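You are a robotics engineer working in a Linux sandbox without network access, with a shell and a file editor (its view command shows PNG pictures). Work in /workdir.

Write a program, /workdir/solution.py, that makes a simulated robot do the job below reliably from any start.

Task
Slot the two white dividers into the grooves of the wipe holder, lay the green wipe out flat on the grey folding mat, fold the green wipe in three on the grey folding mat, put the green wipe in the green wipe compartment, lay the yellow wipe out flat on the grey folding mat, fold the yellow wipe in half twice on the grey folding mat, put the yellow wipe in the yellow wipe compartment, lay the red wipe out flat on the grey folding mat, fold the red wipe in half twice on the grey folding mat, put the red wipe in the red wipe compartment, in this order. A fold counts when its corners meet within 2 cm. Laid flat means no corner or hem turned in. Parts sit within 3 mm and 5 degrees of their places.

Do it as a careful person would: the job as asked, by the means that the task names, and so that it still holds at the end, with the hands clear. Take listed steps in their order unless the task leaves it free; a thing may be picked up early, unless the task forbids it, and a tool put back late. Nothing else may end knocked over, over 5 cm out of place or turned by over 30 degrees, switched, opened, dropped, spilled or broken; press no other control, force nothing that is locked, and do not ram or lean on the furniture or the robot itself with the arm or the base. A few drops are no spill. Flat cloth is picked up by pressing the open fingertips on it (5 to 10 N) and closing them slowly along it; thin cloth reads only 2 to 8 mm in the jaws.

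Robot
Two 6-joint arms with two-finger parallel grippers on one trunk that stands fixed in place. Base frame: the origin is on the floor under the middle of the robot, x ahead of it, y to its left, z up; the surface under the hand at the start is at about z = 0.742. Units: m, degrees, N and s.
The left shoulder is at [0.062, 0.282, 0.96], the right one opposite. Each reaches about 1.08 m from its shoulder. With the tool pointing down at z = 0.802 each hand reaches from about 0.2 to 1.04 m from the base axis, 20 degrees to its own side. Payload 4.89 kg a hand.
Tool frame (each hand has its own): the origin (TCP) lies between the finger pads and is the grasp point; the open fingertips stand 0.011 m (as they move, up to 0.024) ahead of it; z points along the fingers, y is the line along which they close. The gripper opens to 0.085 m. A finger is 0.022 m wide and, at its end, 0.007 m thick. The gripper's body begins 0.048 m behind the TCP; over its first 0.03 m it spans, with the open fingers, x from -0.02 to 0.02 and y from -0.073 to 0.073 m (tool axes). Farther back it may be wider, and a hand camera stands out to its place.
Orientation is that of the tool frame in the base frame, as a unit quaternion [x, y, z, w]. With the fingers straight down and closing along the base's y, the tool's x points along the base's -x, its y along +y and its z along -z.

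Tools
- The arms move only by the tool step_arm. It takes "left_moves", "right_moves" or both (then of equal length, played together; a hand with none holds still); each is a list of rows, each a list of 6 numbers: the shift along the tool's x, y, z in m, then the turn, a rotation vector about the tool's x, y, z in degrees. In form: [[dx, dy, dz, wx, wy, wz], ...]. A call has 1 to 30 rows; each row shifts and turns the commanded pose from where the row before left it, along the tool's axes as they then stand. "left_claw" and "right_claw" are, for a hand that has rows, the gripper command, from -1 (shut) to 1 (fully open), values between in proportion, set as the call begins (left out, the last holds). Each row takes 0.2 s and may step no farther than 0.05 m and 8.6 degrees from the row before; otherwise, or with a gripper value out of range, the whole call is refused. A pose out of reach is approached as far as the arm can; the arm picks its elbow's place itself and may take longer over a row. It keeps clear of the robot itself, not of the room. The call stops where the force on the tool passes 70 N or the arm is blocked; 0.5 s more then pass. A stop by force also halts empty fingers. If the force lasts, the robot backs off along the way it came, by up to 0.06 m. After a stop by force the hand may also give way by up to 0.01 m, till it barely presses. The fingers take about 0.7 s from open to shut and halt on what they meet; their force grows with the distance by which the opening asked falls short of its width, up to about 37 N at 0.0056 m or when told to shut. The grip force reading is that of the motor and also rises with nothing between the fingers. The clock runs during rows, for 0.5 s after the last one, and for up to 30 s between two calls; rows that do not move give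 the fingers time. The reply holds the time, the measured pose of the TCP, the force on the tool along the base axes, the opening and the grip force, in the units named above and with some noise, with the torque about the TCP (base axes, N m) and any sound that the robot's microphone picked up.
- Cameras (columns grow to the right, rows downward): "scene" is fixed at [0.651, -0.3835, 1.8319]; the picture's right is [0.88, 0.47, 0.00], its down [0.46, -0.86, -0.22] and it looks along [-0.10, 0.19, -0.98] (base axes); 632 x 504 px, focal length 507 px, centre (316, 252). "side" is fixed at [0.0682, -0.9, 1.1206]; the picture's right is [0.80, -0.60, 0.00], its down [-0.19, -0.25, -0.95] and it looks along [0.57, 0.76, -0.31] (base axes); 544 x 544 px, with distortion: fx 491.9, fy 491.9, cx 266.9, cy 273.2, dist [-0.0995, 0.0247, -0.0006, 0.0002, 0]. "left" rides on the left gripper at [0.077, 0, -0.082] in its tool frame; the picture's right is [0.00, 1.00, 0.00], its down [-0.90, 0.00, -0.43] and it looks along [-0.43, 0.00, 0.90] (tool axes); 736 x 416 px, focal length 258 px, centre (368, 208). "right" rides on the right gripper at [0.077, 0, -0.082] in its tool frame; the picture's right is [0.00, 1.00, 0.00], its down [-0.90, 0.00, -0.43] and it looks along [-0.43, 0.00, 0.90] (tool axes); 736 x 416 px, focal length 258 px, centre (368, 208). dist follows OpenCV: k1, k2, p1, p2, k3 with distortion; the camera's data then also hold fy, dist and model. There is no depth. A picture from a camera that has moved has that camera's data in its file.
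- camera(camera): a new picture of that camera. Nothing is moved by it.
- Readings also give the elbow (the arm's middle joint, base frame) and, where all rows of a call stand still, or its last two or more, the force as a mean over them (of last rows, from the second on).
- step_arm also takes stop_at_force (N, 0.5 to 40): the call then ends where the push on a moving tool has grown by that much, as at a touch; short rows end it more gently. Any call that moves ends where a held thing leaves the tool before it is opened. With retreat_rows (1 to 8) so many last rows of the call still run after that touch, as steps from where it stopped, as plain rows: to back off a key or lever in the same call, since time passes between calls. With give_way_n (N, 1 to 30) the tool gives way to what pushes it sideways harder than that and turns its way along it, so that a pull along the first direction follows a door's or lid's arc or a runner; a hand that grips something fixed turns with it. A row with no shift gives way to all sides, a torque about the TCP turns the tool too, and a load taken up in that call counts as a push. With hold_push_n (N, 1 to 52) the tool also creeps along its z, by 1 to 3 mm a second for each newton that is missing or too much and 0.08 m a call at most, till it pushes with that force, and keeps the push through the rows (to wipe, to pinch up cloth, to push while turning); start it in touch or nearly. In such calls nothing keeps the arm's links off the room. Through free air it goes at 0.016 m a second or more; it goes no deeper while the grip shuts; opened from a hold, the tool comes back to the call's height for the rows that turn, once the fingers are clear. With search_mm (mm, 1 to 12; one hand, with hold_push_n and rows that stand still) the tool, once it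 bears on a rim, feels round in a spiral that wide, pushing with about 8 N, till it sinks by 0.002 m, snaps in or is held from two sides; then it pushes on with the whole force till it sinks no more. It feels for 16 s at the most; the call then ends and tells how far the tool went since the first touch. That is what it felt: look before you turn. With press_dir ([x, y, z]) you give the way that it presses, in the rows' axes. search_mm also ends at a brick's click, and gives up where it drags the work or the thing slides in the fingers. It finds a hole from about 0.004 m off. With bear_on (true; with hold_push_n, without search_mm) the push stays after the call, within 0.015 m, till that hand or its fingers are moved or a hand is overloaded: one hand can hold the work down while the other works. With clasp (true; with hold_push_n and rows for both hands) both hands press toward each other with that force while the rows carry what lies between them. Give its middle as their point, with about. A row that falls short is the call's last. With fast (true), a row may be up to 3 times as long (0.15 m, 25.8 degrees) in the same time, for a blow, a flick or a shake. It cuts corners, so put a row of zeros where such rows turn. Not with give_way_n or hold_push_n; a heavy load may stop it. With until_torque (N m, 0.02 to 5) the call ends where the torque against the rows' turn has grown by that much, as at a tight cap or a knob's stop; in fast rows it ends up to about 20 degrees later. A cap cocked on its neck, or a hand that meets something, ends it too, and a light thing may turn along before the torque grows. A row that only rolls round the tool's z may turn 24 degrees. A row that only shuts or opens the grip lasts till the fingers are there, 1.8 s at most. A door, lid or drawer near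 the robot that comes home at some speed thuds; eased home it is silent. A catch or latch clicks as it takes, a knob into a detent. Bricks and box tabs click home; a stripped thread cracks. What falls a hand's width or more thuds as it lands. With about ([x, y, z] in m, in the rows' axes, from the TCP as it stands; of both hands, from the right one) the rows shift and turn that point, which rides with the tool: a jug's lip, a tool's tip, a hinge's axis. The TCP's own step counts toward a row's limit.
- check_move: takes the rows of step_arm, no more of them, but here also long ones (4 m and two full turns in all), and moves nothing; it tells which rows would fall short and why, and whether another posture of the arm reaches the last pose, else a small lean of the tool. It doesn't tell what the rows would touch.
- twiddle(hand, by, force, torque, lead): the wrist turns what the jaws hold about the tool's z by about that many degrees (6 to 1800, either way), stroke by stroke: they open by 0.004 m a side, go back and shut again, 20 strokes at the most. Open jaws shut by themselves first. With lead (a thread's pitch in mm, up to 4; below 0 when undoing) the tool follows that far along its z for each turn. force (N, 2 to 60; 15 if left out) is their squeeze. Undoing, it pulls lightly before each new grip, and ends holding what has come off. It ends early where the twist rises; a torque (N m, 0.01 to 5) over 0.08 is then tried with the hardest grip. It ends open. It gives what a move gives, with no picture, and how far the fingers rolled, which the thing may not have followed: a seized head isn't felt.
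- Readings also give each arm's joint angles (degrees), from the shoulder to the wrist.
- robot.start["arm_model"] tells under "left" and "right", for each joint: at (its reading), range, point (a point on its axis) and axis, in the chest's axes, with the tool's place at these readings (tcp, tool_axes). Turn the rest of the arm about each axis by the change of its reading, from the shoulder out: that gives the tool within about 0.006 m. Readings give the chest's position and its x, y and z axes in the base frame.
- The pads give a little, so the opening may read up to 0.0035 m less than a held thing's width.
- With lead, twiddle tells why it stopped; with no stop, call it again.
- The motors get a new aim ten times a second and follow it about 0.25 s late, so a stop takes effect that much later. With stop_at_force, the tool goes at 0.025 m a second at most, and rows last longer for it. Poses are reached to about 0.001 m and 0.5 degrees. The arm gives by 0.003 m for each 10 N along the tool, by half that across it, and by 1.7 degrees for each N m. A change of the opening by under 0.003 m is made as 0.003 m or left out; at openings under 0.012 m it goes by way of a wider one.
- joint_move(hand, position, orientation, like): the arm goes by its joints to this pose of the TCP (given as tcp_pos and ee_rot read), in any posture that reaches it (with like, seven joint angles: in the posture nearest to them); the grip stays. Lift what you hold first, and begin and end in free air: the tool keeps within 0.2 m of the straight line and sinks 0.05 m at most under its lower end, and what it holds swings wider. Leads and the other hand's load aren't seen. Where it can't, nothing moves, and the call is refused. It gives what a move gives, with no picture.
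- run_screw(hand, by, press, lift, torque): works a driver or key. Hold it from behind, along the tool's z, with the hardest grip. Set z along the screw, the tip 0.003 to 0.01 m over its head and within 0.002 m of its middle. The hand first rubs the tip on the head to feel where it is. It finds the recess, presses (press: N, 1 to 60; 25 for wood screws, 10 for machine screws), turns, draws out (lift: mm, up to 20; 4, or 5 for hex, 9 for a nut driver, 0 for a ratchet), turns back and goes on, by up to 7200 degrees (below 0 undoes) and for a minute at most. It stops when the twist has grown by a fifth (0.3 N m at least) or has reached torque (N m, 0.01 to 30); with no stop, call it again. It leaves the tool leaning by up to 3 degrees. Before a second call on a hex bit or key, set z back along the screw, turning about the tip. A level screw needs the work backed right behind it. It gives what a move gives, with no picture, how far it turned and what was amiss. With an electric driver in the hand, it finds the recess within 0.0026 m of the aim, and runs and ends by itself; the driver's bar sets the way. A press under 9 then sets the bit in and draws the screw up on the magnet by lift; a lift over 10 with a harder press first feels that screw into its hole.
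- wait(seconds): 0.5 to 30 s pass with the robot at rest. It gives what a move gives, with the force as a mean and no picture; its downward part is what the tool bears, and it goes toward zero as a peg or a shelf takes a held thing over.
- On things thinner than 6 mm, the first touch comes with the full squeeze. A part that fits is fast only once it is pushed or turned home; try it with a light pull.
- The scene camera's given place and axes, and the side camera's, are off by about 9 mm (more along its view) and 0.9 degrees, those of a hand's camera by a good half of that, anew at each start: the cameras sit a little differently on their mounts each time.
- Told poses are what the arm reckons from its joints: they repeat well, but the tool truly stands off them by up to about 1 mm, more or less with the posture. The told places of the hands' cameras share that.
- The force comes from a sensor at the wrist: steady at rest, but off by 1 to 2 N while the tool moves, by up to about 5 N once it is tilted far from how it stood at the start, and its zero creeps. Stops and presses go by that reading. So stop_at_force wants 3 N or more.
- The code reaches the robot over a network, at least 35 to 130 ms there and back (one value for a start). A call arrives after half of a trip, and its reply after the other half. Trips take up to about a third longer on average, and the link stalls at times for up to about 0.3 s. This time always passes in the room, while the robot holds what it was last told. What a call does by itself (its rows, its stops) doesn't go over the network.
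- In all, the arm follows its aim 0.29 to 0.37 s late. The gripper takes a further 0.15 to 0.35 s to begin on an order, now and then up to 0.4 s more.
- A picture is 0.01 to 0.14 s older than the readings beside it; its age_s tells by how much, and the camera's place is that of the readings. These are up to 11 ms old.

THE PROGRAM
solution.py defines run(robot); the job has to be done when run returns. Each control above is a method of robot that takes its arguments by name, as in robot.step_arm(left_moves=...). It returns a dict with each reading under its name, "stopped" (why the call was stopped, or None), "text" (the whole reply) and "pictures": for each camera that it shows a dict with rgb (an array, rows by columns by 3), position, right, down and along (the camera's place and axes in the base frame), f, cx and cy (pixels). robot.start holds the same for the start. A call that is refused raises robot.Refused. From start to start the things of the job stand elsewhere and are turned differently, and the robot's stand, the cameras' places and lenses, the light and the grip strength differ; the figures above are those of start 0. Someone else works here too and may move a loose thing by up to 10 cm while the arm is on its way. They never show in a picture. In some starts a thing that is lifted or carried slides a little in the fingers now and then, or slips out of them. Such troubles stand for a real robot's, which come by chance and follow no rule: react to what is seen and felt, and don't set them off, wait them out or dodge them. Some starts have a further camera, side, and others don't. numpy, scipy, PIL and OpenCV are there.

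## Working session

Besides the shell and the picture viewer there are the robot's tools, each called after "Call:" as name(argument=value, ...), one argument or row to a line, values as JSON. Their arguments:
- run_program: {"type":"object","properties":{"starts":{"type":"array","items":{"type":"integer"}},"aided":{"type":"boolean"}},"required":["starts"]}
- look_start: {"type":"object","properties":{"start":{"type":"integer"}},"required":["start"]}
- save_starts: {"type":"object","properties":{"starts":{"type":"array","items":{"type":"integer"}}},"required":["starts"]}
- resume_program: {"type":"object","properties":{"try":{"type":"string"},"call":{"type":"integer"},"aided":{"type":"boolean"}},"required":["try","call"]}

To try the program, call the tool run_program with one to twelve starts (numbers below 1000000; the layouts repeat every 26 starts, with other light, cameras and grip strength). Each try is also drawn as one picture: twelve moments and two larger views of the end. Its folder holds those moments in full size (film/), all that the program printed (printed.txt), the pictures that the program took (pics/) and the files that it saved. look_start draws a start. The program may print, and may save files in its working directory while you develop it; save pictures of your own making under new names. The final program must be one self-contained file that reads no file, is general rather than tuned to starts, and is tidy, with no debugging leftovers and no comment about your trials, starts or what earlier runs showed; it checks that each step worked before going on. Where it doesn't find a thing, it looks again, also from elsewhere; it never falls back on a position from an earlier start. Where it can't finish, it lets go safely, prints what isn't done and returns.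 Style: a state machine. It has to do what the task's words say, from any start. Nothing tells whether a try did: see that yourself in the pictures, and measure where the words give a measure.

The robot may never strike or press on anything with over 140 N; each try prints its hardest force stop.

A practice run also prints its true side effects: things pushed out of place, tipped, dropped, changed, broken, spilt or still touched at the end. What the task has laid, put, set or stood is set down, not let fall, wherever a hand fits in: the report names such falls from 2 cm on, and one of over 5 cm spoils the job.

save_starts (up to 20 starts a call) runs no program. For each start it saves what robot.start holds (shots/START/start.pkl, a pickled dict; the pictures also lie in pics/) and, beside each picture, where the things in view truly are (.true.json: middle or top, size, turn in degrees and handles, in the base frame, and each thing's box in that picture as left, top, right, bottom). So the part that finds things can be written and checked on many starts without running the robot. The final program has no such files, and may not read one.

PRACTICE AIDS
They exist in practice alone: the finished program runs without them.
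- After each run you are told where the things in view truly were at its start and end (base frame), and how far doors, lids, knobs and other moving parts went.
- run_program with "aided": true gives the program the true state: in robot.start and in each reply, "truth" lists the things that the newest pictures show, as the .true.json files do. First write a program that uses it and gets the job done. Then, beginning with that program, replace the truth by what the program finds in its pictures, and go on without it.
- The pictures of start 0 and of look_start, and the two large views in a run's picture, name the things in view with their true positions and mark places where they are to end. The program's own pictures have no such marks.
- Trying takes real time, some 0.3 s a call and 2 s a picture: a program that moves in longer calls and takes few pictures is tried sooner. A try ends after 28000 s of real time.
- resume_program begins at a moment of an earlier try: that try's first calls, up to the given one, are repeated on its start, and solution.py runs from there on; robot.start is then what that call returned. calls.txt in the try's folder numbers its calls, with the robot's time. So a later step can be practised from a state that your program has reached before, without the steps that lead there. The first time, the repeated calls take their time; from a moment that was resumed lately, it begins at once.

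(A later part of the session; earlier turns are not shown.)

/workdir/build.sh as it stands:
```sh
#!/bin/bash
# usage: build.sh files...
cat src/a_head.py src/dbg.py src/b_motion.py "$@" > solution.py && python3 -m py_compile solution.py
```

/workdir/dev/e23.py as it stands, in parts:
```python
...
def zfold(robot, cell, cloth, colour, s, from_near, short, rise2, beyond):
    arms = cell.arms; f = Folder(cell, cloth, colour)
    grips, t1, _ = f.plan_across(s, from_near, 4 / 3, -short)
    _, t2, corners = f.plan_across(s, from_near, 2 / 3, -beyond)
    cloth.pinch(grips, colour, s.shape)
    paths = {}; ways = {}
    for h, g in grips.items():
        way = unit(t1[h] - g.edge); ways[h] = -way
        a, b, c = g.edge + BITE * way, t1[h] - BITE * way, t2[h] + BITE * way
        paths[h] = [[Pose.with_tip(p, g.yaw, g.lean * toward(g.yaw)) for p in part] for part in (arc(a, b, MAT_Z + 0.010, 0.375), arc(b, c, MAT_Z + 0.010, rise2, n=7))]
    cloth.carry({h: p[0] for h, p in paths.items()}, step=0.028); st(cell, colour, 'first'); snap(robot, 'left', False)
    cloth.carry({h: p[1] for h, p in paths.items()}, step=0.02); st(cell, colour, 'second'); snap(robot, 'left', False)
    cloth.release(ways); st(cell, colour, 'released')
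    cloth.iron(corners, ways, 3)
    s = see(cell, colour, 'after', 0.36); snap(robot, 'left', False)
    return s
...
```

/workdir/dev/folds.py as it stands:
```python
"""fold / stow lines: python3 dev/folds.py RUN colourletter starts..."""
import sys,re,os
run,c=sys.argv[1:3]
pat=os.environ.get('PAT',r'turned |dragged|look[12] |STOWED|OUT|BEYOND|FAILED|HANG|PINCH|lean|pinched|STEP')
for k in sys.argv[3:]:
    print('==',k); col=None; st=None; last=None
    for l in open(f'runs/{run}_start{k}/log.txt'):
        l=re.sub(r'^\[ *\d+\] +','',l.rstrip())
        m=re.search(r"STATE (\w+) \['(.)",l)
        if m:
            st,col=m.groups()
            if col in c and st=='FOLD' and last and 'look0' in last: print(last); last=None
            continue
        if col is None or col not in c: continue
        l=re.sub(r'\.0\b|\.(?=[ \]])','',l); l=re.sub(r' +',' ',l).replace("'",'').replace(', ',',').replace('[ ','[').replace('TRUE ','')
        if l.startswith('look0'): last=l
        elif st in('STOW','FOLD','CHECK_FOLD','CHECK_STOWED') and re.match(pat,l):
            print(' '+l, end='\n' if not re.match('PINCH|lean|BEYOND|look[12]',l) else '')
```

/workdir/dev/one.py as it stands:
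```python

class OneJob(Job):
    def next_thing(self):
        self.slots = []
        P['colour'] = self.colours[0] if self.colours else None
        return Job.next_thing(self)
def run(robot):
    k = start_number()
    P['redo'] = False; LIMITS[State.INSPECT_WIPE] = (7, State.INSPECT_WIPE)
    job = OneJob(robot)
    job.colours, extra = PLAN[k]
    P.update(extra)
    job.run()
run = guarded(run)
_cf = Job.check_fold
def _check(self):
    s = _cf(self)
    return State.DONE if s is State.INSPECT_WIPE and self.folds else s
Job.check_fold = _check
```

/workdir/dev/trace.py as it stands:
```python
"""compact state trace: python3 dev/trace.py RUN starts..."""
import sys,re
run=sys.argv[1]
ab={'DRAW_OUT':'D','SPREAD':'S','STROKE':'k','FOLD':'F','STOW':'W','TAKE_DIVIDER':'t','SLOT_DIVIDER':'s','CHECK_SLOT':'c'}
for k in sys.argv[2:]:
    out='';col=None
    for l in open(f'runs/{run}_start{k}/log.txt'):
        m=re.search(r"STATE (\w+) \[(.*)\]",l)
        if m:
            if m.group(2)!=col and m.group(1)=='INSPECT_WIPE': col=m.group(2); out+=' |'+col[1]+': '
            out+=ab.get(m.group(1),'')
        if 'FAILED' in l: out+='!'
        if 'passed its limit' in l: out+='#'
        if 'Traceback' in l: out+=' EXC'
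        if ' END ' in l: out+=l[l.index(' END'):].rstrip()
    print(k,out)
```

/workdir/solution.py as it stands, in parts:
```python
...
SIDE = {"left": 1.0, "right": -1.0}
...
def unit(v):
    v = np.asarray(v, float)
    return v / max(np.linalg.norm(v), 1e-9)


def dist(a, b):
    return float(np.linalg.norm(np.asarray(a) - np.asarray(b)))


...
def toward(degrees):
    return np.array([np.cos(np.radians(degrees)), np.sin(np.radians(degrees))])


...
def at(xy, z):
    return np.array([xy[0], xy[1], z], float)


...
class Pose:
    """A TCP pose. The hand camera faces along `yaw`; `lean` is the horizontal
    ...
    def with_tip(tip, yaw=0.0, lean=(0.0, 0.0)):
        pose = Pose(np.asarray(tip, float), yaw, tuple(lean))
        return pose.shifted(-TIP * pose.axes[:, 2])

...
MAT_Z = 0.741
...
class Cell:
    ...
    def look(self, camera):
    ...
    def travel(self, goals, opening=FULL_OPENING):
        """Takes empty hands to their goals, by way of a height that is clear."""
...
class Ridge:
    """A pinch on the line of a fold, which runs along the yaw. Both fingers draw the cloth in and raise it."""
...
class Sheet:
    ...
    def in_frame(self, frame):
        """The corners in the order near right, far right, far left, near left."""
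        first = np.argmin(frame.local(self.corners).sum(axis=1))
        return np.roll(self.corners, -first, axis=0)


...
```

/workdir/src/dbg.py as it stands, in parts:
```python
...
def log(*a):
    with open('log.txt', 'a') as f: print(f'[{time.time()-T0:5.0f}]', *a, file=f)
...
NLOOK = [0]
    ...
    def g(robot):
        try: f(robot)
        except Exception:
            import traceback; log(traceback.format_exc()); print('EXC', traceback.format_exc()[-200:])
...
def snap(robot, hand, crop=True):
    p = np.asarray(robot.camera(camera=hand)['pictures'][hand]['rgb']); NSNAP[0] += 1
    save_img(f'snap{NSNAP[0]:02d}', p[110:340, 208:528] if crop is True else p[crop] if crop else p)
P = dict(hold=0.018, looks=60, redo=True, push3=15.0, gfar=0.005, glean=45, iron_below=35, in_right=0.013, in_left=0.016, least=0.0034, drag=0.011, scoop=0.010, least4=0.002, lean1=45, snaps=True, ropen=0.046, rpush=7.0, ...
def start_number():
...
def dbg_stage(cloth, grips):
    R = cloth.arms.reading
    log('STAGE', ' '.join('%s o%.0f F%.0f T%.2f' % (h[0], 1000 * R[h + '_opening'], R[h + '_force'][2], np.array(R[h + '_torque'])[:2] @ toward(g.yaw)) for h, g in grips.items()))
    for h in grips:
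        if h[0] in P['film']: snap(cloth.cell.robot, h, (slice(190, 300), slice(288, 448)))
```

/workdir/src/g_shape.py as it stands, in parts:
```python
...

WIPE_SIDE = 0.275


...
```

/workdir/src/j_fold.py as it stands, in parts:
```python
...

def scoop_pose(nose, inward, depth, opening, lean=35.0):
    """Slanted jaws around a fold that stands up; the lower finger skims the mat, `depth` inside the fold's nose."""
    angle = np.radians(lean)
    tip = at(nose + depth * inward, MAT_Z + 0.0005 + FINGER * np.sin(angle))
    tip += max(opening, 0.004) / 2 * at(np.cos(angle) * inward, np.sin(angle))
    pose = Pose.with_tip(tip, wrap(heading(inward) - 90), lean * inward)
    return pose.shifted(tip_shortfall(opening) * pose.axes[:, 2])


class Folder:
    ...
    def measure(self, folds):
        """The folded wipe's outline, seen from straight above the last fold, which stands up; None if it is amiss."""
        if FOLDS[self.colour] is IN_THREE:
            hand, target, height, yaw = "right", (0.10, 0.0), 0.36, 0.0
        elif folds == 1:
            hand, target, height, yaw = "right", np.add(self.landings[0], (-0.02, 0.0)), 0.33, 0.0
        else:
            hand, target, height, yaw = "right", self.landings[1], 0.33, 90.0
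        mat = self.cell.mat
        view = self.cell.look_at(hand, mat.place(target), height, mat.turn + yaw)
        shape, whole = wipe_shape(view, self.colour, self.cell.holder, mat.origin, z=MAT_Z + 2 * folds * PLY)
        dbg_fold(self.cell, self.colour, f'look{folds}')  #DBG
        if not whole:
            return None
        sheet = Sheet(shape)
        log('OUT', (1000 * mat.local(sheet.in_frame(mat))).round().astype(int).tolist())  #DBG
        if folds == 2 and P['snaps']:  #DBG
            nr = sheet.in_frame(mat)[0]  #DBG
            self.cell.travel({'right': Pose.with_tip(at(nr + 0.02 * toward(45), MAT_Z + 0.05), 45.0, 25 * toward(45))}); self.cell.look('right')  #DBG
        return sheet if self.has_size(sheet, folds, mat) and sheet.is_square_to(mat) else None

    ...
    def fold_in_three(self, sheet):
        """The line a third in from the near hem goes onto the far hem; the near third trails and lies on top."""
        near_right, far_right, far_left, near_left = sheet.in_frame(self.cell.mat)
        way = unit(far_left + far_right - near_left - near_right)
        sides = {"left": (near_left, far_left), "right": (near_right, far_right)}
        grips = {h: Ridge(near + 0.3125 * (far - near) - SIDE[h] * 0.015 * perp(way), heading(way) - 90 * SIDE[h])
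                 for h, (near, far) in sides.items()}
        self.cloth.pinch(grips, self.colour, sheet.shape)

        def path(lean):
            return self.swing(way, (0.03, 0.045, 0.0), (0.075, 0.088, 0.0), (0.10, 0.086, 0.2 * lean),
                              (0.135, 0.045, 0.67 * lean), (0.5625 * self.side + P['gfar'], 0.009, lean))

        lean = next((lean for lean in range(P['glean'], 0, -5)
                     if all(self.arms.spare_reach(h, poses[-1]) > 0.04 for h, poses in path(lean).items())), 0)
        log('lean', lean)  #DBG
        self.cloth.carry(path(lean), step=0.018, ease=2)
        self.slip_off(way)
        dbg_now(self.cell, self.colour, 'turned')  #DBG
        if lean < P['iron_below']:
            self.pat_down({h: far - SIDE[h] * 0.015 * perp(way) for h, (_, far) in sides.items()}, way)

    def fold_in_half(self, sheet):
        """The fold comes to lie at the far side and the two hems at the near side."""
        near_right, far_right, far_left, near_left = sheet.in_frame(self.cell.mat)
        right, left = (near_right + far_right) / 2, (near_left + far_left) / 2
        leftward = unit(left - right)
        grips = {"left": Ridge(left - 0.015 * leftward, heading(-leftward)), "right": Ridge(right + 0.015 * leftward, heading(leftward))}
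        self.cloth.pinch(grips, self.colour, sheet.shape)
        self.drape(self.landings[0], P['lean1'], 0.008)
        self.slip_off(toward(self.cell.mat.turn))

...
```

View /workdir/tmp/v.png

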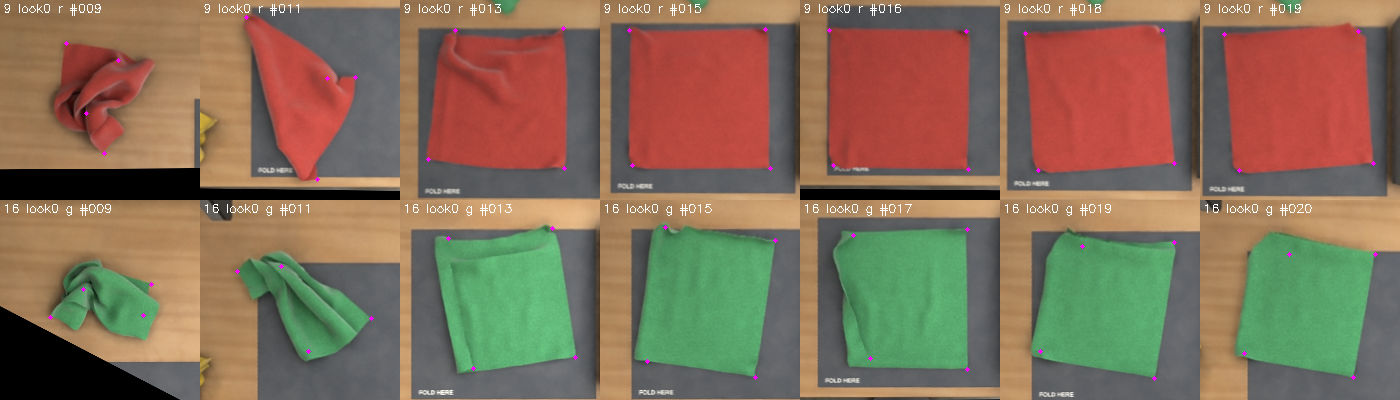

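```bash
cd /workdir && python3 - <<'E'
import re
p='src/j_fold.py'; s=open(p).read()
s=s.replace('''def scoop_pose(''','''def place_between(near, far, share):
    """Where that share of a flat wipe's side lies; the far hem, which the hands held last, stays a little gathered."""
    return near + (0.5 * (FRINGE + share * WIPE_SIDE) + 0.5 * share * (dist(near, far) + 2 * FRINGE)) * unit(far - near)


def scoop_pose(''')
s=s.replace("Ridge(near + 0.3125 * (far - near) - SIDE[h]","Ridge(place_between(near, far, 0.3125) - SIDE[h]")
s=s.replace("right, left = (near_right + far_right) / 2, (near_left + far_left) / 2\n        leftward","right, left = place_between(near_right, far_right, 0.5), place_between(near_left, far_left, 0.5)\n        leftward")
s=s.replace('''        if folds == 2 and P['snaps']:  #DBG
''','''        if folds == 1 and P['snaps'] and self.colour != 'green':  #DBG
            nr, _, _, nl = sheet.in_frame(mat)  #DBG
            self.cell.travel({h: Pose.with_tip(at(c + 0.02 * toward(a), MAT_Z + 0.05), a, 25 * toward(a)) for h, c, a in (('right', nr, 30.0), ('left', nl, -30.0))}); self.cell.look('right'); self.cell.look('left'); log('LOW1')  #DBG
        if folds == 2 and P['snaps']:  #DBG
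''')
s=s.replace("self.cell.look('right')  #DBG\n        return sheet","self.cell.look('right'); log('LOW2')  #DBG\n        return sheet")
open(p,'w').write(s)
p='src/g_shape.py'; s=open(p).read()
s=s.replace("WIPE_SIDE = 0.275\n","WIPE_SIDE = 0.277\nFRINGE = 0.003              # an outline runs this far outside the hem\n")
open(p,'w').write(s)
p='src/dbg.py'; s=open(p).read()
s=s.replace("ropen=0.046","ropen=0.045")
s=s.replace('''    for h in grips:
        if h[0] in P['film']: snap(''','''    for h, g in grips.items():
        if P.get('tents') and isinstance(g, Ridge) and 0.020 < R[h + '_opening'] < 0.039:
            v = cloth.cell.look(h); log('TENT', h, NLOOK[0], round(1000 * R[h + '_opening']), json.dumps([*np.round(g.middle, 4), round(g.yaw, 1), g.lean]))
        if h[0] in P['film']: snap(''')
s=s.replace("gbite=0.037)","gbite=0.037, tents=True)")
open(p,'w').write(s)
E
cat > dev/plan.py <<'E'
PLAN = {k: ([c], {}) for k, c in {22:'red', 1:'red', 5:'red', 15:'red', 4:'yellow', 16:'yellow', 9:'red', 14:'yellow', 24:'red', 3:'yellow', 23:'yellow', 10:'yellow'}.items()}
E
sed -i 's/(7, State.INSPECT_WIPE)/(6, State.INSPECT_WIPE)/' dev/one.py
./build.sh src/[c-k]_*.py dev/plan.py dev/one.py && python3 -c "import ast;ast.parse(open('solution.py').read())"
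```

```text
(no output)
```

Call:
run_program(
  starts=[22,1,5,15,4,16,9,14,24,3,23,10],
  aided=true,
)

```text
start 22: the program ran to its end; ended at 197 s after 119 calls; force stops 0; side effects: none; picture: runs/083_start22/film.png
truly, at the start (base frame, m): white divider middle [0.701, -0.365, 0.78], turned -90.0 degrees; white divider middle [0.745, -0.365, 0.78], turned -90.0 degrees; green wipe middle [0.773, 0.044, 0.754], its own corners [[0.785, 0.085, 0.741], [0.719, 0.136, 0.751], [0.746, -0.054, 0.741], [0.843, -0.058, 0.743]], 34% lying open; grey folding mat top [0.488, -0.005, 0.741], turned -90.0 degrees; green wipe compartment top [0.594, -0.373, 0.744], turned -90.0 degrees; yellow wipe middle [0.43, 0.308, 0.756], its own corners [[0.41, 0.272, 0.741], [0.478, 0.209, 0.756], [0.455, 0.411, 0.741], [0.35, 0.363, 0.742]], 28% lying open; yellow wipe compartment top [0.432, -0.287, 0.744], turned -90.0 degrees; red wipe middle [0.723, 0.383, 0.755], its own corners [[0.694, 0.367, 0.741], [0.645, 0.306, 0.748], [0.828, 0.4, 0.741], [0.799, 0.49, 0.742]], 35% lying open; red wipe compartment top [0.432, -0.459, 0.744], turned -90.0 degrees
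truly, at the end (base frame, m): white divider middle [0.701, -0.365, 0.78], turned -90.0 degrees; white divider middle [0.745, -0.365, 0.78], turned -90.0 degrees; green wipe middle [0.773, 0.044, 0.754], its own corners [[0.785, 0.085, 0.741], [0.719, 0.136, 0.751], [0.746, -0.054, 0.741], [0.843, -0.058, 0.743]], 34% lying open; grey folding mat top [0.488, -0.005, 0.741], turned -90.0 degrees; green wipe compartment top [0.594, -0.373, 0.744], turned -90.0 degrees; yellow wipe middle [0.43, 0.308, 0.756], its own corners [[0.41, 0.272, 0.741], [0.478, 0.209, 0.756], [0.455, 0.411, 0.741], [0.35, 0.363, 0.742]], 28% lying open; yellow wipe compartment top [0.432, -0.287, 0.744], turned -90.0 degrees; red wipe middle [0.485, -0.002, 0.747], its own corners [[0.37, 0.055, 0.746], [0.384, 0.059, 0.746], [0.446, -0.096, 0.747], [0.448, -0.097, 0.742]], 35% lying open; red wipe compartment top [0.432, -0.459, 0.744], turned -90.0 degrees
Not done: the red wipe

start 1: the program ran to its end; ended at 190 s after 120 calls; force stops 0; side effects: none; picture: runs/083_start1/film.png
truly, at the start (base frame, m): white divider middle [0.751, -0.365, 0.78], turned -90.0 degrees; white divider middle [0.795, -0.365, 0.78], turned -90.0 degrees; green wipe middle [0.838, 0.109, 0.756], its own corners [[0.867, 0.136, 0.741], [0.816, 0.205, 0.761], [0.777, 0.029, 0.741], [0.871, 0.015, 0.743]], 26% lying open; grey folding mat top [0.538, -0.005, 0.741], turned -90.0 degrees; green wipe compartment top [0.644, -0.373, 0.744], turned -90.0 degrees; yellow wipe middle [0.483, 0.298, 0.756], its own corners [[0.459, 0.273, 0.741], [0.521, 0.205, 0.758], [0.55, 0.387, 0.741], [0.451, 0.408, 0.742]], 30% lying open; yellow wipe compartment top [0.482, -0.287,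 0.744], turned -90.0 degrees; red wipe middle [0.72, 0.34, 0.755], its own corners [[0.682, 0.363, 0.741], [0.62, 0.293, 0.756], [0.81, 0.3, 0.741], [0.819, 0.416, 0.742]], 33% lying open; red wipe compartment top [0.482, -0.459, 0.744], turned -90.0 degrees
truly, at the end (base frame, m): white divider middle [0.751, -0.365, 0.78], turned -90.0 degrees; white divider middle [0.795, -0.365, 0.78], turned -90.0 degrees; green wipe middle [0.838, 0.109, 0.756], its own corners [[0.867, 0.136, 0.741], [0.816, 0.205, 0.761], [0.777, 0.029, 0.741], [0.871, 0.015, 0.743]], 26% lying open; grey folding mat top [0.538, -0.005, 0.741], turned -90.0 degrees; green wipe compartment top [0.644, -0.373, 0.744], turned -90.0 degrees; yellow wipe middle [0.483, 0.298, 0.756], its own corners [[0.459, 0.273, 0.741], [0.521, 0.205, 0.758], [0.55, 0.387, 0.741], [0.451, 0.408, 0.742]], 30% lying open; yellow wipe compartment top [0.482, -0.287, 0.744], turned -90.0 degrees; red wipe middle [0.535, 0.001, 0.749], its own corners [[0.476, -0.074, 0.745], [0.439, 0.034, 0.742], [0.429, 0.004, 0.742], [0.48, -0.075, 0.745]], 32% lying open; red wipe compartment top [0.482, -0.459, 0.744], turned -90.0 degrees
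Not done: the red wipe

start 5: the program ran to its end; ended at 246 s after 149 calls; force stops 0; side effects: none; picture: runs/083_start5/film.png
truly, at the start (base frame, m): white divider middle [0.801, -0.365, 0.78], turned -90.0 degrees; white divider middle [0.845, -0.365, 0.78], turned -90.0 degrees; green wipe middle [0.883, 0.09, 0.757], its own corners [[0.896, 0.126, 0.741], [0.83, 0.182, 0.761], [0.881, -0.026, 0.75], [0.893, 0.008, 0.741]], 28% lying open; grey folding mat top [0.588, -0.005, 0.741], turned -90.0 degrees; green wipe compartment top [0.694, -0.373, 0.744], turned -90.0 degrees; yellow wipe middle [0.545, 0.321, 0.755], its own corners [[0.543, 0.292, 0.741], [0.601, 0.228, 0.755], [0.515, 0.383, 0.743], [0.524, 0.403, 0.741]], 26% lying open; yellow wipe compartment top [0.532, -0.287, 0.744], turned -90.0 degrees; red wipe middle [0.814, 0.385, 0.754], its own corners [[0.773, 0.41, 0.741], [0.715, 0.346, 0.751], [0.909, 0.335, 0.741], [0.929, 0.454, 0.743]], 33% lying open; red wipe compartment top [0.532, -0.459, 0.744], turned -90.0 degrees
truly, at the end (base frame, m): white divider middle [0.801, -0.365, 0.78], turned -90.0 degrees; white divider middle [0.845, -0.365, 0.78], turned -90.0 degrees; green wipe middle [0.883, 0.09, 0.757], its own corners [[0.896, 0.126, 0.741], [0.83, 0.182, 0.761], [0.881, -0.026, 0.75], [0.893, 0.008, 0.741]], 28% lying open; grey folding mat top [0.588, -0.005, 0.741], turned -90.0 degrees; green wipe compartment top [0.694, -0.373, 0.744], turned -90.0 degrees; yellow wipe middle [0.545, 0.321, 0.755], its own corners [[0.543, 0.292, 0.741], [0.601, 0.228, 0.755], [0.515, 0.383, 0.743], [0.524, 0.403, 0.741]], 26% lying open; yellow wipe compartment top [0.532, -0.287, 0.744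], turned -90.0 degrees; red wipe middle [0.533, -0.003, 0.747], its own corners [[0.428, 0.011, 0.744], [0.429, 0.016, 0.748], [0.478, -0.086, 0.749], [0.481, -0.086, 0.747]], 32% lying open; red wipe compartment top [0.532, -0.459, 0.744], turned -90.0 degrees
Not done: the red wipe

start 15: the program ran to its end; ended at 226 s after 142 calls; force stops 0; side effects: none; picture: runs/083_start15/film.png
truly, at the start (base frame, m): white divider middle [0.801, -0.465, 0.78], turned -90.0 degrees; white divider middle [0.845, -0.465, 0.78], turned -90.0 degrees; green wipe middle [0.879, -0.055, 0.755], its own corners [[0.899, -0.019, 0.741], [0.836, 0.044, 0.754], [0.821, -0.149, 0.741], [0.955, -0.166, 0.743]], 35% lying open; grey folding mat top [0.588, -0.105, 0.741], turned -90.0 degrees; green wipe compartment top [0.694, -0.473, 0.744], turned -90.0 degrees; yellow wipe middle [0.502, 0.266, 0.754], its own corners [[0.509, 0.233, 0.741], [0.572, 0.181, 0.751], [0.485, 0.322, 0.751], [0.422, 0.372, 0.742]], 31% lying open; yellow wipe compartment top [0.532, -0.387, 0.744], turned -90.0 degrees; red wipe middle [0.824, 0.271, 0.757], its own corners [[0.801, 0.282, 0.741], [0.737, 0.229, 0.759], [0.847, 0.274, 0.764], [0.929, 0.318, 0.744]], 28% lying open; red wipe compartment top [0.532, -0.559, 0.744], turned -90.0 degrees
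truly, at the end (base frame, m): white divider middle [0.801, -0.465, 0.78], turned -90.0 degrees; white divider middle [0.845, -0.465, 0.78], turned -90.0 degrees; green wipe middle [0.879, -0.055, 0.755], its own corners [[0.899, -0.019, 0.741], [0.836, 0.044, 0.754], [0.821, -0.149, 0.741], [0.955, -0.166, 0.743]], 35% lying open; grey folding mat top [0.588, -0.105, 0.741], turned -90.0 degrees; green wipe compartment top [0.694, -0.473, 0.744], turned -90.0 degrees; yellow wipe middle [0.502, 0.266, 0.754], its own corners [[0.509, 0.233, 0.741], [0.572, 0.181, 0.751], [0.485, 0.322, 0.751], [0.422, 0.372, 0.742]], 31% lying open; yellow wipe compartment top [0.532, -0.387, 0.744], turned -90.0 degrees; red wipe middle [0.528, -0.023, 0.747], its own corners [[0.478, -0.106, 0.749], [0.428, 0.02, 0.745], [0.417, 0.026, 0.742], [0.482, -0.112, 0.751]], 33% lying open; red wipe compartment top [0.532, -0.559, 0.744], turned -90.0 degrees
spread: a hand did not get to its place
Not done: the red wipe

start 4: the program ran to its end; ended at 192 s after 107 calls; force stops 0; side effects: none; picture: runs/083_start4/film.png
truly, at the start (base frame, m): white divider middle [0.851, -0.365, 0.78], turned -90.0 degrees; white divider middle [0.895, -0.365, 0.78], turned -90.0 degrees; green wipe middle [0.926, 0.122, 0.756], its own corners [[0.944, 0.152, 0.741], [0.904, 0.22, 0.745], [0.907, 0.028, 0.741], [1.003, 0.082, 0.743]], 28% lying open; grey folding mat top [0.638, -0.005, 0.741], turned -90.0 degrees; green wipe compartment top [0.744, -0.373, 0.744], turned -90.0 degrees; yellow wipe middle [0.618, 0.359, 0.757], its own corners [[0.591, 0.321, 0.741], [0.641, 0.243, 0.759], [0.625, 0.437, 0.741], [0.573, 0.446, 0.741]], 35% lying open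; yellow wipe compartment top [0.582, -0.287, 0.744], turned -90.0 degrees; red wipe middle [0.82, 0.34, 0.755], its own corners [[0.782, 0.363, 0.741], [0.72, 0.293, 0.756], [0.91, 0.3, 0.741], [0.919, 0.416, 0.742]], 33% lying open; red wipe compartment top [0.582, -0.459, 0.744], turned -90.0 degrees
truly, at the end (base frame, m): white divider middle [0.851, -0.365, 0.78], turned -90.0 degrees; white divider middle [0.895, -0.365, 0.78], turned -90.0 degrees; green wipe middle [0.926, 0.122, 0.756], its own corners [[0.944, 0.152, 0.741], [0.904, 0.22, 0.745], [0.907, 0.028, 0.741], [1.003, 0.082, 0.743]], 28% lying open; grey folding mat top [0.638, -0.005, 0.741], turned -90.0 degrees; green wipe compartment top [0.744, -0.373, 0.744], turned -90.0 degrees; yellow wipe middle [0.648, -0.037, 0.744], its own corners [[0.504, 0.09, 0.742], [0.517, -0.17, 0.742], [0.772, -0.167, 0.743], [0.769, 0.094, 0.749]], 93% lying open; yellow wipe compartment top [0.582, -0.287, 0.744], turned -90.0 degrees; red wipe middle [0.82, 0.34, 0.755], its own corners [[0.782, 0.363, 0.741], [0.72, 0.293, 0.756], [0.91, 0.3, 0.741], [0.919, 0.416, 0.742]], 33% lying open; red wipe compartment top [0.582, -0.459, 0.744], turned -90.0 degrees
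spread: the pinch did not catch the wipe
Not done: the yellow wipe

start 16: the program ran to its end; ended at 134 s after 79 calls; force stops 0; side effects: none; picture: runs/083_start16/film.png
truly, at the start (base frame, m): white divider middle [0.751, -0.415, 0.78], turned -90.0 degrees; white divider middle [0.795, -0.415, 0.78], turned -90.0 degrees; green wipe middle [0.833, 0.011, 0.755], its own corners [[0.855, 0.045, 0.741], [0.796, 0.107, 0.76], [0.802, -0.076, 0.741], [0.864, -0.091, 0.742]], 28% lying open; grey folding mat top [0.538, -0.055, 0.741], turned -90.0 degrees; green wipe compartment top [0.644, -0.423, 0.744], turned -90.0 degrees; yellow wipe middle [0.468, 0.311, 0.755], its own corners [[0.447, 0.272, 0.741], [0.517, 0.211, 0.76], [0.494, 0.398, 0.741], [0.442, 0.415, 0.741]], 32% lying open; yellow wipe compartment top [0.482, -0.337, 0.744], turned -90.0 degrees; red wipe middle [0.738, 0.342, 0.755], its own corners [[0.705, 0.367, 0.741], [0.626, 0.329, 0.763], [0.787, 0.333, 0.751], [0.844, 0.374, 0.742]], 30% lying open; red wipe compartment top [0.482, -0.509, 0.744], turned -90.0 degrees
truly, at the end (base frame, m): white divider middle [0.751, -0.415, 0.78], turned -90.0 degrees; white divider middle [0.795, -0.415, 0.78], turned -90.0 degrees; green wipe middle [0.833, 0.011, 0.755], its own corners [[0.855, 0.045, 0.741], [0.796, 0.107, 0.76], [0.802, -0.076, 0.741], [0.864, -0.091, 0.742]], 28% lying open; grey folding mat top [0.538, -0.055, 0.741], turned -90.0 degrees; green wipe compartment top [0.644, -0.423, 0.744], turned -90.0 degrees; yellow wipe middle [0.467, 0.022, 0.743], its own corners [[0.335, -0.116, 0.734], [0.603, -0.114, 0.754], [0.601, 0.163, 0.748], [0.343, 0.146, 0.74]], 95% lying open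; yellow wipe compartment top [0.482, -0.337, 0.744], turned -90.0 degrees; red wipe middle [0.738, 0.342, 0.755], its own corners [[0.705, 0.367, 0.741], [0.626, 0.329, 0.763], [0.787, 0.333, 0.751], [0.844, 0.374, 0.742]], 30% lying open; red wipe compartment top [0.482, -0.509, 0.744], turned -90.0 degrees
spread: a hand did not get to its place
Not done: the yellow wipe

start 9: the program ran to its end; ended at 192 s after 119 calls; force stops 0; side effects: none; picture: runs/083_start9/film.png
truly, at the start (base frame, m): white divider middle [0.851, -0.315, 0.78], turned -90.0 degrees; white divider middle [0.895, -0.315, 0.78], turned -90.0 degrees; green wipe middle [0.945, 0.1, 0.756], its own corners [[0.969, 0.131, 0.741], [0.907, 0.194, 0.763], [0.848, 0.034, 0.741], [0.963, -0.002, 0.745]], 31% lying open; grey folding mat top [0.638, 0.045, 0.741], turned -90.0 degrees; green wipe compartment top [0.744, -0.323, 0.744], turned -90.0 degrees; yellow wipe middle [0.548, 0.394, 0.756], its own corners [[0.52, 0.358, 0.741], [0.583, 0.293, 0.75], [0.608, 0.481, 0.741], [0.471, 0.508, 0.744]], 36% lying open; yellow wipe compartment top [0.582, -0.237, 0.744], turned -90.0 degrees; red wipe middle [0.806, 0.421, 0.756], its own corners [[0.778, 0.449, 0.741], [0.701, 0.412, 0.753], [0.884, 0.385, 0.742], [0.916, 0.487, 0.746]], 35% lying open; red wipe compartment top [0.582, -0.409, 0.744], turned -90.0 degrees
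truly, at the end (base frame, m): white divider middle [0.851, -0.315, 0.78], turned -90.0 degrees; white divider middle [0.895, -0.315, 0.78], turned -90.0 degrees; green wipe middle [0.945, 0.1, 0.756], its own corners [[0.969, 0.131, 0.741], [0.907, 0.194, 0.763], [0.848, 0.034, 0.741], [0.963, -0.002, 0.745]], 31% lying open; grey folding mat top [0.638, 0.045, 0.741], turned -90.0 degrees; green wipe compartment top [0.744, -0.323, 0.744], turned -90.0 degrees; yellow wipe middle [0.548, 0.394, 0.756], its own corners [[0.52, 0.358, 0.741], [0.583, 0.293, 0.75], [0.608, 0.481, 0.741], [0.471, 0.508, 0.744]], 36% lying open; yellow wipe compartment top [0.582, -0.237, 0.744], turned -90.0 degrees; red wipe middle [0.562, 0.005, 0.747], its own corners [[0.502, -0.056, 0.759], [0.497, -0.055, 0.742], [0.473, -0.048, 0.745], [0.5, -0.059, 0.744]], 27% lying open; red wipe compartment top [0.582, -0.409, 0.744], turned -90.0 degrees
Not done: the red wipe

start 14: the program ran to its end; ended at 151 s after 103 calls; force stops 0; side effects: none; picture: runs/083_start14/film.png
truly, at the start (base frame, m): white divider middle [0.901, -0.465, 0.78], turned -90.0 degrees; white divider middle [0.945, -0.465, 0.78], turned -90.0 degrees; green wipe middle [0.985, -0.047, 0.755], its own corners [[1.002, -0.011, 0.741], [0.937, 0.05, 0.761], [0.932, -0.134, 0.741], [1.046, -0.155, 0.744]], 32% lying open; grey folding mat top [0.688, -0.105, 0.741], turned -90.0 degrees; green wipe compartment top [0.794, -0.473, 0.744], turned -90.0 degrees; yellow wipe middle [0.605, 0.198, 0.759], its own corners [[0.567, 0.158, 0.741], [0.629, 0.104, 0.762], [0.689, 0.259, 0.741], [0.578, 0.287, 0.743]], 27% lying open; yellow wipe compartment top [0.632, -0.387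, 0.744], turned -90.0 degrees; red wipe middle [0.891, 0.246, 0.757], its own corners [[0.861, 0.263, 0.741], [0.792, 0.205, 0.75], [0.973, 0.23, 0.742], [0.987, 0.302, 0.741]], 34% lying open; red wipe compartment top [0.632, -0.559, 0.744], turned -90.0 degrees
truly, at the end (base frame, m): white divider middle [0.901, -0.465, 0.78], turned -90.0 degrees; white divider middle [0.945, -0.465, 0.78], turned -90.0 degrees; green wipe middle [0.985, -0.047, 0.755], its own corners [[1.002, -0.011, 0.741], [0.937, 0.05, 0.761], [0.932, -0.134, 0.741], [1.046, -0.155, 0.744]], 32% lying open; grey folding mat top [0.688, -0.105, 0.741], turned -90.0 degrees; green wipe compartment top [0.794, -0.473, 0.744], turned -90.0 degrees; yellow wipe middle [0.595, -0.023, 0.748], its own corners [[0.482, 0.004, 0.748], [0.547, -0.121, 0.743], [0.545, -0.106, 0.744], [0.502, 0.045, 0.741]], 37% lying open; yellow wipe compartment top [0.632, -0.387, 0.744], turned -90.0 degrees; red wipe middle [0.891, 0.246, 0.757], its own corners [[0.861, 0.263, 0.741], [0.792, 0.205, 0.75], [0.973, 0.23, 0.742], [0.987, 0.302, 0.741]], 34% lying open; red wipe compartment top [0.632, -0.559, 0.744], turned -90.0 degrees
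Not done: the yellow wipe

start 24: the program ran to its end; ended at 229 s after 138 calls; force stops 0; side effects: none; picture: runs/083_start24/film.png
truly, at the start (base frame, m): white divider middle [0.801, -0.465, 0.78], turned -90.0 degrees; white divider middle [0.845, -0.465, 0.78], turned -90.0 degrees; green wipe middle [0.909, 0.005, 0.755], its own corners [[0.916, 0.046, 0.741], [0.874, 0.11, 0.754], [0.9, -0.082, 0.745], [0.988, -0.037, 0.743]], 29% lying open; grey folding mat top [0.588, -0.105, 0.741], turned -90.0 degrees; green wipe compartment top [0.694, -0.473, 0.744], turned -90.0 degrees; yellow wipe middle [0.526, 0.265, 0.755], its own corners [[0.499, 0.227, 0.741], [0.56, 0.16, 0.755], [0.589, 0.354, 0.741], [0.443, 0.379, 0.743]], 38% lying open; yellow wipe compartment top [0.532, -0.387, 0.744], turned -90.0 degrees; red wipe middle [0.77, 0.24, 0.755], its own corners [[0.732, 0.263, 0.741], [0.67, 0.193, 0.756], [0.86, 0.2, 0.741], [0.869, 0.316, 0.742]], 33% lying open; red wipe compartment top [0.532, -0.559, 0.744], turned -90.0 degrees
truly, at the end (base frame, m): white divider middle [0.801, -0.465, 0.78], turned -90.0 degrees; white divider middle [0.845, -0.465, 0.78], turned -90.0 degrees; green wipe middle [0.909, 0.005, 0.755], its own corners [[0.916, 0.046, 0.741], [0.874, 0.11, 0.754], [0.9, -0.082, 0.745], [0.988, -0.037, 0.743]], 29% lying open; grey folding mat top [0.588, -0.105, 0.741], turned -90.0 degrees; green wipe compartment top [0.694, -0.473, 0.744], turned -90.0 degrees; yellow wipe middle [0.526, 0.265, 0.755], its own corners [[0.499, 0.227, 0.741], [0.56, 0.16, 0.755], [0.589, 0.354, 0.741], [0.443, 0.379, 0.743]], 38% lying open; yellow wipe compartment top [0.532, -0.387, 0.744],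 turned -90.0 degrees; red wipe middle [0.523, -0.028, 0.75], its own corners [[0.437, -0.015, 0.742], [0.476, -0.116, 0.742], [0.476, -0.124, 0.742], [0.422, 0.014, 0.762]], 34% lying open; red wipe compartment top [0.532, -0.559, 0.744], turned -90.0 degrees
Not done: the red wipe

start 3: the program ran to its end; ended at 198 s after 110 calls; force stops 0; side effects: none; picture: runs/083_start3/film.png
truly, at the start (base frame, m): white divider middle [0.851, -0.365, 0.78], turned -90.0 degrees; white divider middle [0.895, -0.365, 0.78], turned -90.0 degrees; green wipe middle [0.965, 0.05, 0.755], its own corners [[0.987, 0.089, 0.741], [0.927, 0.143, 0.749], [0.958, -0.041, 0.741], [1.034, -0.049, 0.743]], 30% lying open; grey folding mat top [0.638, -0.005, 0.741], turned -90.0 degrees; green wipe compartment top [0.744, -0.373, 0.744], turned -90.0 degrees; yellow wipe middle [0.571, 0.346, 0.757], its own corners [[0.56, 0.313, 0.741], [0.637, 0.269, 0.752], [0.578, 0.431, 0.741], [0.498, 0.413, 0.741]], 34% lying open; yellow wipe compartment top [0.582, -0.287, 0.744], turned -90.0 degrees; red wipe middle [0.848, 0.358, 0.757], its own corners [[0.817, 0.393, 0.741], [0.754, 0.327, 0.765], [0.925, 0.272, 0.741], [0.938, 0.363, 0.741]], 29% lying open; red wipe compartment top [0.582, -0.459, 0.744], turned -90.0 degrees
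truly, at the end (base frame, m): white divider middle [0.851, -0.365, 0.78], turned -90.0 degrees; white divider middle [0.895, -0.365, 0.78], turned -90.0 degrees; green wipe middle [0.965, 0.05, 0.755], its own corners [[0.987, 0.089, 0.741], [0.927, 0.143, 0.749], [0.958, -0.041, 0.741], [1.034, -0.049, 0.743]], 30% lying open; grey folding mat top [0.638, -0.005, 0.741], turned -90.0 degrees; green wipe compartment top [0.744, -0.373, 0.744], turned -90.0 degrees; yellow wipe middle [0.732, -0.04, 0.749], its own corners [[0.64, 0.005, 0.747], [0.752, 0.115, 0.752], [0.629, -0.107, 0.76], [0.67, -0.139, 0.742]], 42% lying open; yellow wipe compartment top [0.582, -0.287, 0.744], turned -90.0 degrees; red wipe middle [0.848, 0.358, 0.757], its own corners [[0.817, 0.393, 0.741], [0.754, 0.327, 0.765], [0.925, 0.272, 0.741], [0.938, 0.363, 0.741]], 29% lying open; red wipe compartment top [0.582, -0.459, 0.744], turned -90.0 degrees
Not done: the yellow wipe

start 23: the program ran to its end; ended at 179 s after 120 calls; force stops 0; side effects: none; picture: runs/083_start23/film.png
truly, at the start (base frame, m): white divider middle [0.751, -0.465, 0.78], turned -90.0 degrees; white divider middle [0.795, -0.465, 0.78], turned -90.0 degrees; green wipe middle [0.848, 0.019, 0.757], its own corners [[0.874, 0.054, 0.741], [0.816, 0.109, 0.757], [0.859, -0.016, 0.741], [0.899, -0.078, 0.743]], 25% lying open; grey folding mat top [0.538, -0.105, 0.741], turned -90.0 degrees; green wipe compartment top [0.644, -0.473, 0.744], turned -90.0 degrees; yellow wipe middle [0.479, 0.278, 0.757], its own corners [[0.471, 0.247, 0.741], [0.559, 0.216, 0.751], [0.514, 0.382, 0.741], [0.384, 0.355, 0.741]], 33% lying open; yellow wipe compartment top [0.482, -0.387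, 0.744], turned -90.0 degrees; red wipe middle [0.72, 0.24, 0.755], its own corners [[0.682, 0.263, 0.741], [0.62, 0.193, 0.756], [0.81, 0.2, 0.741], [0.819, 0.316, 0.742]], 33% lying open; red wipe compartment top [0.482, -0.559, 0.744], turned -90.0 degrees
truly, at the end (base frame, m): white divider middle [0.751, -0.465, 0.78], turned -90.0 degrees; white divider middle [0.795, -0.465, 0.78], turned -90.0 degrees; green wipe middle [0.848, 0.019, 0.757], its own corners [[0.874, 0.054, 0.741], [0.816, 0.109, 0.757], [0.859, -0.016, 0.741], [0.899, -0.078, 0.743]], 25% lying open; grey folding mat top [0.538, -0.105, 0.741], turned -90.0 degrees; green wipe compartment top [0.644, -0.473, 0.744], turned -90.0 degrees; yellow wipe middle [0.54, -0.027, 0.747], its own corners [[0.438, -0.017, 0.742], [0.482, -0.097, 0.742], [0.48, -0.105, 0.744], [0.438, -0.029, 0.745]], 31% lying open; yellow wipe compartment top [0.482, -0.387, 0.744], turned -90.0 degrees; red wipe middle [0.72, 0.24, 0.755], its own corners [[0.682, 0.263, 0.741], [0.62, 0.193, 0.756], [0.81, 0.2, 0.741], [0.819, 0.316, 0.742]], 33% lying open; red wipe compartment top [0.482, -0.559, 0.744], turned -90.0 degrees
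Not done: the yellow wipe

start 10: the program ran to its end; ended at 190 s after 121 calls; force stops 0; side effects: none; picture: runs/083_start10/film.png
truly, at the start (base frame, m): white divider middle [0.701, -0.315, 0.78], turned -90.0 degrees; white divider middle [0.745, -0.315, 0.78], turned -90.0 degrees; green wipe middle [0.745, 0.155, 0.755], its own corners [[0.745, 0.205, 0.741], [0.684, 0.24, 0.758], [0.688, 0.06, 0.741], [0.82, 0.063, 0.743]], 31% lying open; grey folding mat top [0.488, 0.045, 0.741], turned -90.0 degrees; green wipe compartment top [0.594, -0.323, 0.744], turned -90.0 degrees; yellow wipe middle [0.446, 0.356, 0.756], its own corners [[0.436, 0.321, 0.741], [0.494, 0.266, 0.748], [0.474, 0.457, 0.741], [0.403, 0.438, 0.741]], 33% lying open; yellow wipe compartment top [0.432, -0.237, 0.744], turned -90.0 degrees; red wipe middle [0.67, 0.39, 0.755], its own corners [[0.632, 0.413, 0.741], [0.57, 0.343, 0.756], [0.76, 0.35, 0.741], [0.769, 0.466, 0.742]], 33% lying open; red wipe compartment top [0.432, -0.409, 0.744], turned -90.0 degrees
truly, at the end (base frame, m): white divider middle [0.701, -0.315, 0.78], turned -90.0 degrees; white divider middle [0.745, -0.315, 0.78], turned -90.0 degrees; green wipe middle [0.746, 0.156, 0.755], its own corners [[0.743, 0.206, 0.741], [0.686, 0.242, 0.757], [0.688, 0.06, 0.741], [0.82, 0.063, 0.743]], 31% lying open; grey folding mat top [0.488, 0.045, 0.741], turned -90.0 degrees; green wipe compartment top [0.594, -0.323, 0.744], turned -90.0 degrees; yellow wipe middle [0.559, 0.154, 0.757], its own corners [[0.494, 0.17, 0.746], [0.593, 0.138, 0.742], [0.489, 0.162, 0.742], [0.493, 0.155, 0.745]], 19% lying open; yellow wipe compartment top [0.432, -0.237, 0.744],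 turned -90.0 degrees; red wipe middle [0.67, 0.391, 0.755], its own corners [[0.632, 0.413, 0.741], [0.565, 0.352, 0.757], [0.76, 0.35, 0.741], [0.769, 0.466, 0.742]], 33% lying open; red wipe compartment top [0.432, -0.409, 0.744], turned -90.0 degrees
fold: the wipe slipped from the fingers
Not done: the yellow wipe
```

```bash
cd /workdir; python3 dev/trace.py 083 22 1 5 15 4 16 9 14 24 3 23 10;  python3 dev/folds.py 083 yr 22 1 5 15 9 14 24 3 23 10 | cut -c1-230
```

```text
22  |r: DSSFF END ['the red wipe'] 197
1  |r: DSSFF END ['the red wipe'] 190
5  |r: DSSSSFF END ['the red wipe'] 246
15  |r: DSS!SSFF END ['the red wipe'] 226
4  |y: DSSSS!S END ['the yellow wipe'] 192
16  |y: DSSkS!k END ['the yellow wipe'] 134
9  |r: DSSFF END ['the red wipe'] 192
14  |y: DSFF END ['the yellow wipe'] 151
24  |r: DSSSkFF END ['the red wipe'] 229
3  |y: DSDDDS END ['the yellow wipe'] 198
23  |y: DSSFF END ['the yellow wipe'] 179
10  |y: DSSFF! END ['the yellow wipe'] 190
== 22
look0 r 0.99 136,-125,7 128,149,13 -142,147,5 -138,-123,8
 PINCH [(l,R,0,0.0023),(r,R,0,0.0023)] HANG high 6,-16,-125 16,261,-119 1,259,-122 -13,-9,-121
 look1 r 0.51 -45,-130,4 -45,148,1 -43,147,6 -41,-124,12 max2d 7 3d 11 OUT [[-50,-127],[90,-129],[91,152],[-48,153]]
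 PINCH [(r,R,25,0.0023),(l,R,-25,0.0021)] pinched r 0.47 -46,-113,3 -40,142,1 -38,134,8 -42,-105,12 max2d 9 3d 13
 HANG high 80,119,-149 13,143,-181 -6,-6,-119 19,-1,-119
 look2 r 0.35 -118,59,5 -104,63,5 -42,-92,6 -40,-93,1 max2d 15 3d 15 OUT [[-28,-101],[111,-78],[34,128],[-122,72]]
== 1
look0 r 0.99 -144,-124,1 131,-121,1 135,147,11 -138,150,6
 PINCH [(l,R,0,0.0029),(r,R,0,0.0025)] HANG high 8,-17,-116 3,-8,-125 13,261,-122 -4,255,-126
 look1 r 0.52 -62,-128,2 -64,-125,1 -64,153,1 -63,147,8 max2d 6 3d 9 OUT [[-69,-131],[71,-127],[70,150],[-70,152]]
 PINCH [(r,R,25,0.0021),(l,R,-25,0.0051)] pinched r 0.45 -64,-106,5 -66,-113,6 -67,138,1 -59,126,8 max2d 14 3d 16
 HANG high -9,22,-123 35,85,-165 -6,87,-178 -12,4,-120
 look2 r 0.32 -62,-69,4 -99,39,1 -109,9,1 -58,-70,4 max2d 32 3d 32 OUT [[-122,-61],[80,-89],[79,71],[-76,97]]
== 5
look0 r 0.95 150,-123,19 141,143,14 -127,147,1 -120,-123,6
 PINCH [(l,R,0,0.0023),(r,R,0,0.0027)] HANG high 23,-13,-119 24,256,-115 -1,261,-124 -0,-8,-121
 look1 r 0.51 -113,-130,3 -111,148,2 -111,149,4 -110,-122,8 max2d 9 3d 10 OUT [[-117,-130],[20,-129],[23,145],[-116,149]]
 PINCH [(r,R,25,0.0027),(l,R,-25,0.0036)] pinched r 0.47 -108,-121,3 -107,139,3 -110,131,3 -106,-110,8 max2d 11 3d 12
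 HANG high 67,87,-153 20,103,-174 -15,1,-127 -6,5,-118
 look2 r 0.32 -159,15,3 -158,20,7 -109,-82,8 -106,-82,6 max2d 5 3d 6 OUT [[-169,-75],[30,-94],[29,46],[-128,94]]
== 15
look0 r 0.96 -142,153,10 127,146,11 130,-125,10 -140,-122,1
 PINCH [(l,R,0,0.0024),(r,R,0,0.0029)] HANG high -22,262,-120 15,257,-121 10,-18,-123 -22,-11,-114
 look1 r 0.51 -111,151,12 -113,148,4 -114,-130,1 -104,-125,4 max2d 11 3d 12 OUT [[-117,-128],[22,-125],[22,152],[-118,154]]
 PINCH [(r,R,25,0.0024),(l,R,-25,0.0079)] pinched r 0.46 -101,132,14 -105,140,4 -112,-115,1 -104,-106,4 max2d 12 3d 13
 HANG high -25,9,-123 50,118,-149 70,118,-152 16,7,-123
 look2 r 0.33 -111,-2,8 -161,124,4 -172,130,1 -107,-8,10 max2d 13 3d 13 OUT [[-111,-10],[33,-13],[17,142],[-177,185]]
== 9
look0 r 0.98 -123,154,10 -120,-119,1 157,-114,6 137,149,19
 PINCH [(l,R,0,0.0027),(r,R,0,0.0024)] HANG high -10,262,-121 -3,-10,-124 10,-17,-124 22,254,-110
 look1 r 0.5 -141,148,13 -144,-126,4 -145,-131,3 -145,146,1 max2d 5 3d 13 OUT [[-149,-132],[-11,-128],[-9,151],[-148,153]]
 PINCH [(r,R,25,0.0024),(l,R,-25,0.004)] pinched r 0.45 -140,124,15 -137,-109,3 -141,-128,4 -147,124,1 max2d 19 3d 19
 HANG high -22,7,-119 12,9,-120 19,3,-150 7,11,-123
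 look2 r 0.27 -136,-102,18 -141,-101,1 -165,-94,4 -138,-105,3 max2d 30 3d 33 OUT [[-169,-101],[-2,-113],[-1,37],[-136,37]]
== 14
look0 y 0.98 142,-118,13 -128,-114,1 -120,163,1 154,150,10
 PINCH [(l,R,0,0.0032),(r,R,0,0.0065)] HANG high 19,-13,-118 4,-12,-125 -16,263,-124 16,263,-121
 look1 y 0.51 -146,-126,1 -145,-124,4 -146,152,6 -145,152,5 max2d 2 3d 4 OUT [[-149,-127],[-14,-125],[-7,151],[-147,154]]
 PINCH [(r,R,25,0.0027),(l,R,-25,0.0084)] pinched y 0.46 -143,-121,1 -143,-108,4 -137,136,7 -135,151,5 max2d 15 3d 15
 HANG high 73,81,-152 0,5,-126 -19,1,-126 42,151,-153
 look2 y 0.37 -207,109,7 -142,-16,2 -144,-1,3 -187,150,0 max2d 15 3d 15 OUT [[-209,-11],[3,-14],[-19,166],[-179,183]]
== 24
look0 r 0.99 130,-122,12 -140,-113,20 -145,154,1 128,156,12
 PINCH [(l,R,0,0.0024),(r,R,0,0.0024)] HANG high 20,-13,-119 -13,0,-123 2,266,-121 15,264,-119
 look1 r 0.51 -112,-127,1 -110,-114,22 -114,152,3 -113,153,1 max2d 13 3d 25 OUT [[-116,-129],[23,-127],[22,150],[-116,152]]
 PINCH [(r,R,25,0.0024),(l,R,-25,0.0036)] pinched r 0.48 -102,-123,1 -104,-99,21 -114,135,1 -109,146,1 max2d 24 3d 31
 HANG high 86,102,-153 17,-7,-116 0,-10,-128 -21,141,-189
 look2 r 0.34 -152,91,1 -113,-10,1 -113,-18,1 -167,120,21 max2d 33 3d 38 OUT [[-86,-22],[28,-18],[21,128],[-202,182]]
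== 3
== 23
look0 y 0.98 130,-125,7 -142,-125,10 -145,151,2 129,145,12
 PINCH [(l,R,0,0.0025),(r,R,0,0.0025)] HANG high 15,-15,-122 -0,-10,-125 -10,264,-125 16,260,-119
 look1 y 0.51 -62,-128,6 -60,-123,13 -62,152,6 -62,149,1 max2d 5 3d 9 OUT [[-67,-130],[72,-129],[75,151],[-66,152]]
 PINCH [(r,R,25,0.0025),(l,R,-25,0.0025)] pinched y 0.44 -57,-115,6 -52,-103,13 -57,131,7 -56,139,1 max2d 13 3d 15
 HANG high 15,79,-171 25,7,-117 -15,0,-122 6,78,-168
 look2 y 0.31 -99,88,1 -55,8,1 -57,0,3 -99,76,4 max2d 12 3d 12 OUT [[-123,11],[79,-14],[90,119],[-53,175]]
== 10
look0 y 0.98 -144,-131,1 -141,145,8 131,150,9 126,-125,13
 PINCH [(l,R,0,0.0032),(r,R,0,0.0023)] HANG high 8,-18,-121 7,259,-120 18,264,-122 12,-14,-121
 look1 y 0.51 -45,-131,3 -42,147,10 -45,151,1 -45,-127,1 max2d 5 3d 10 OUT [[-48,-131],[92,-131],[92,151],[-48,153]]
 PINCH [(r,R,25,0.0035),(l,R,-25,0.0009)] pinched y 0.46 -41,-118,4 -38,123,10 -48,129,1 -40,-118,2 max2d 12 3d 15
 FAILED the wipe slipped from the fingers
 look1 y 0.19 7,124,5 106,92,1 2,116,1 6,109,4 max2d 15 3d 15 OUT [[42,21],[180,132],[99,199],[-15,103]]
```

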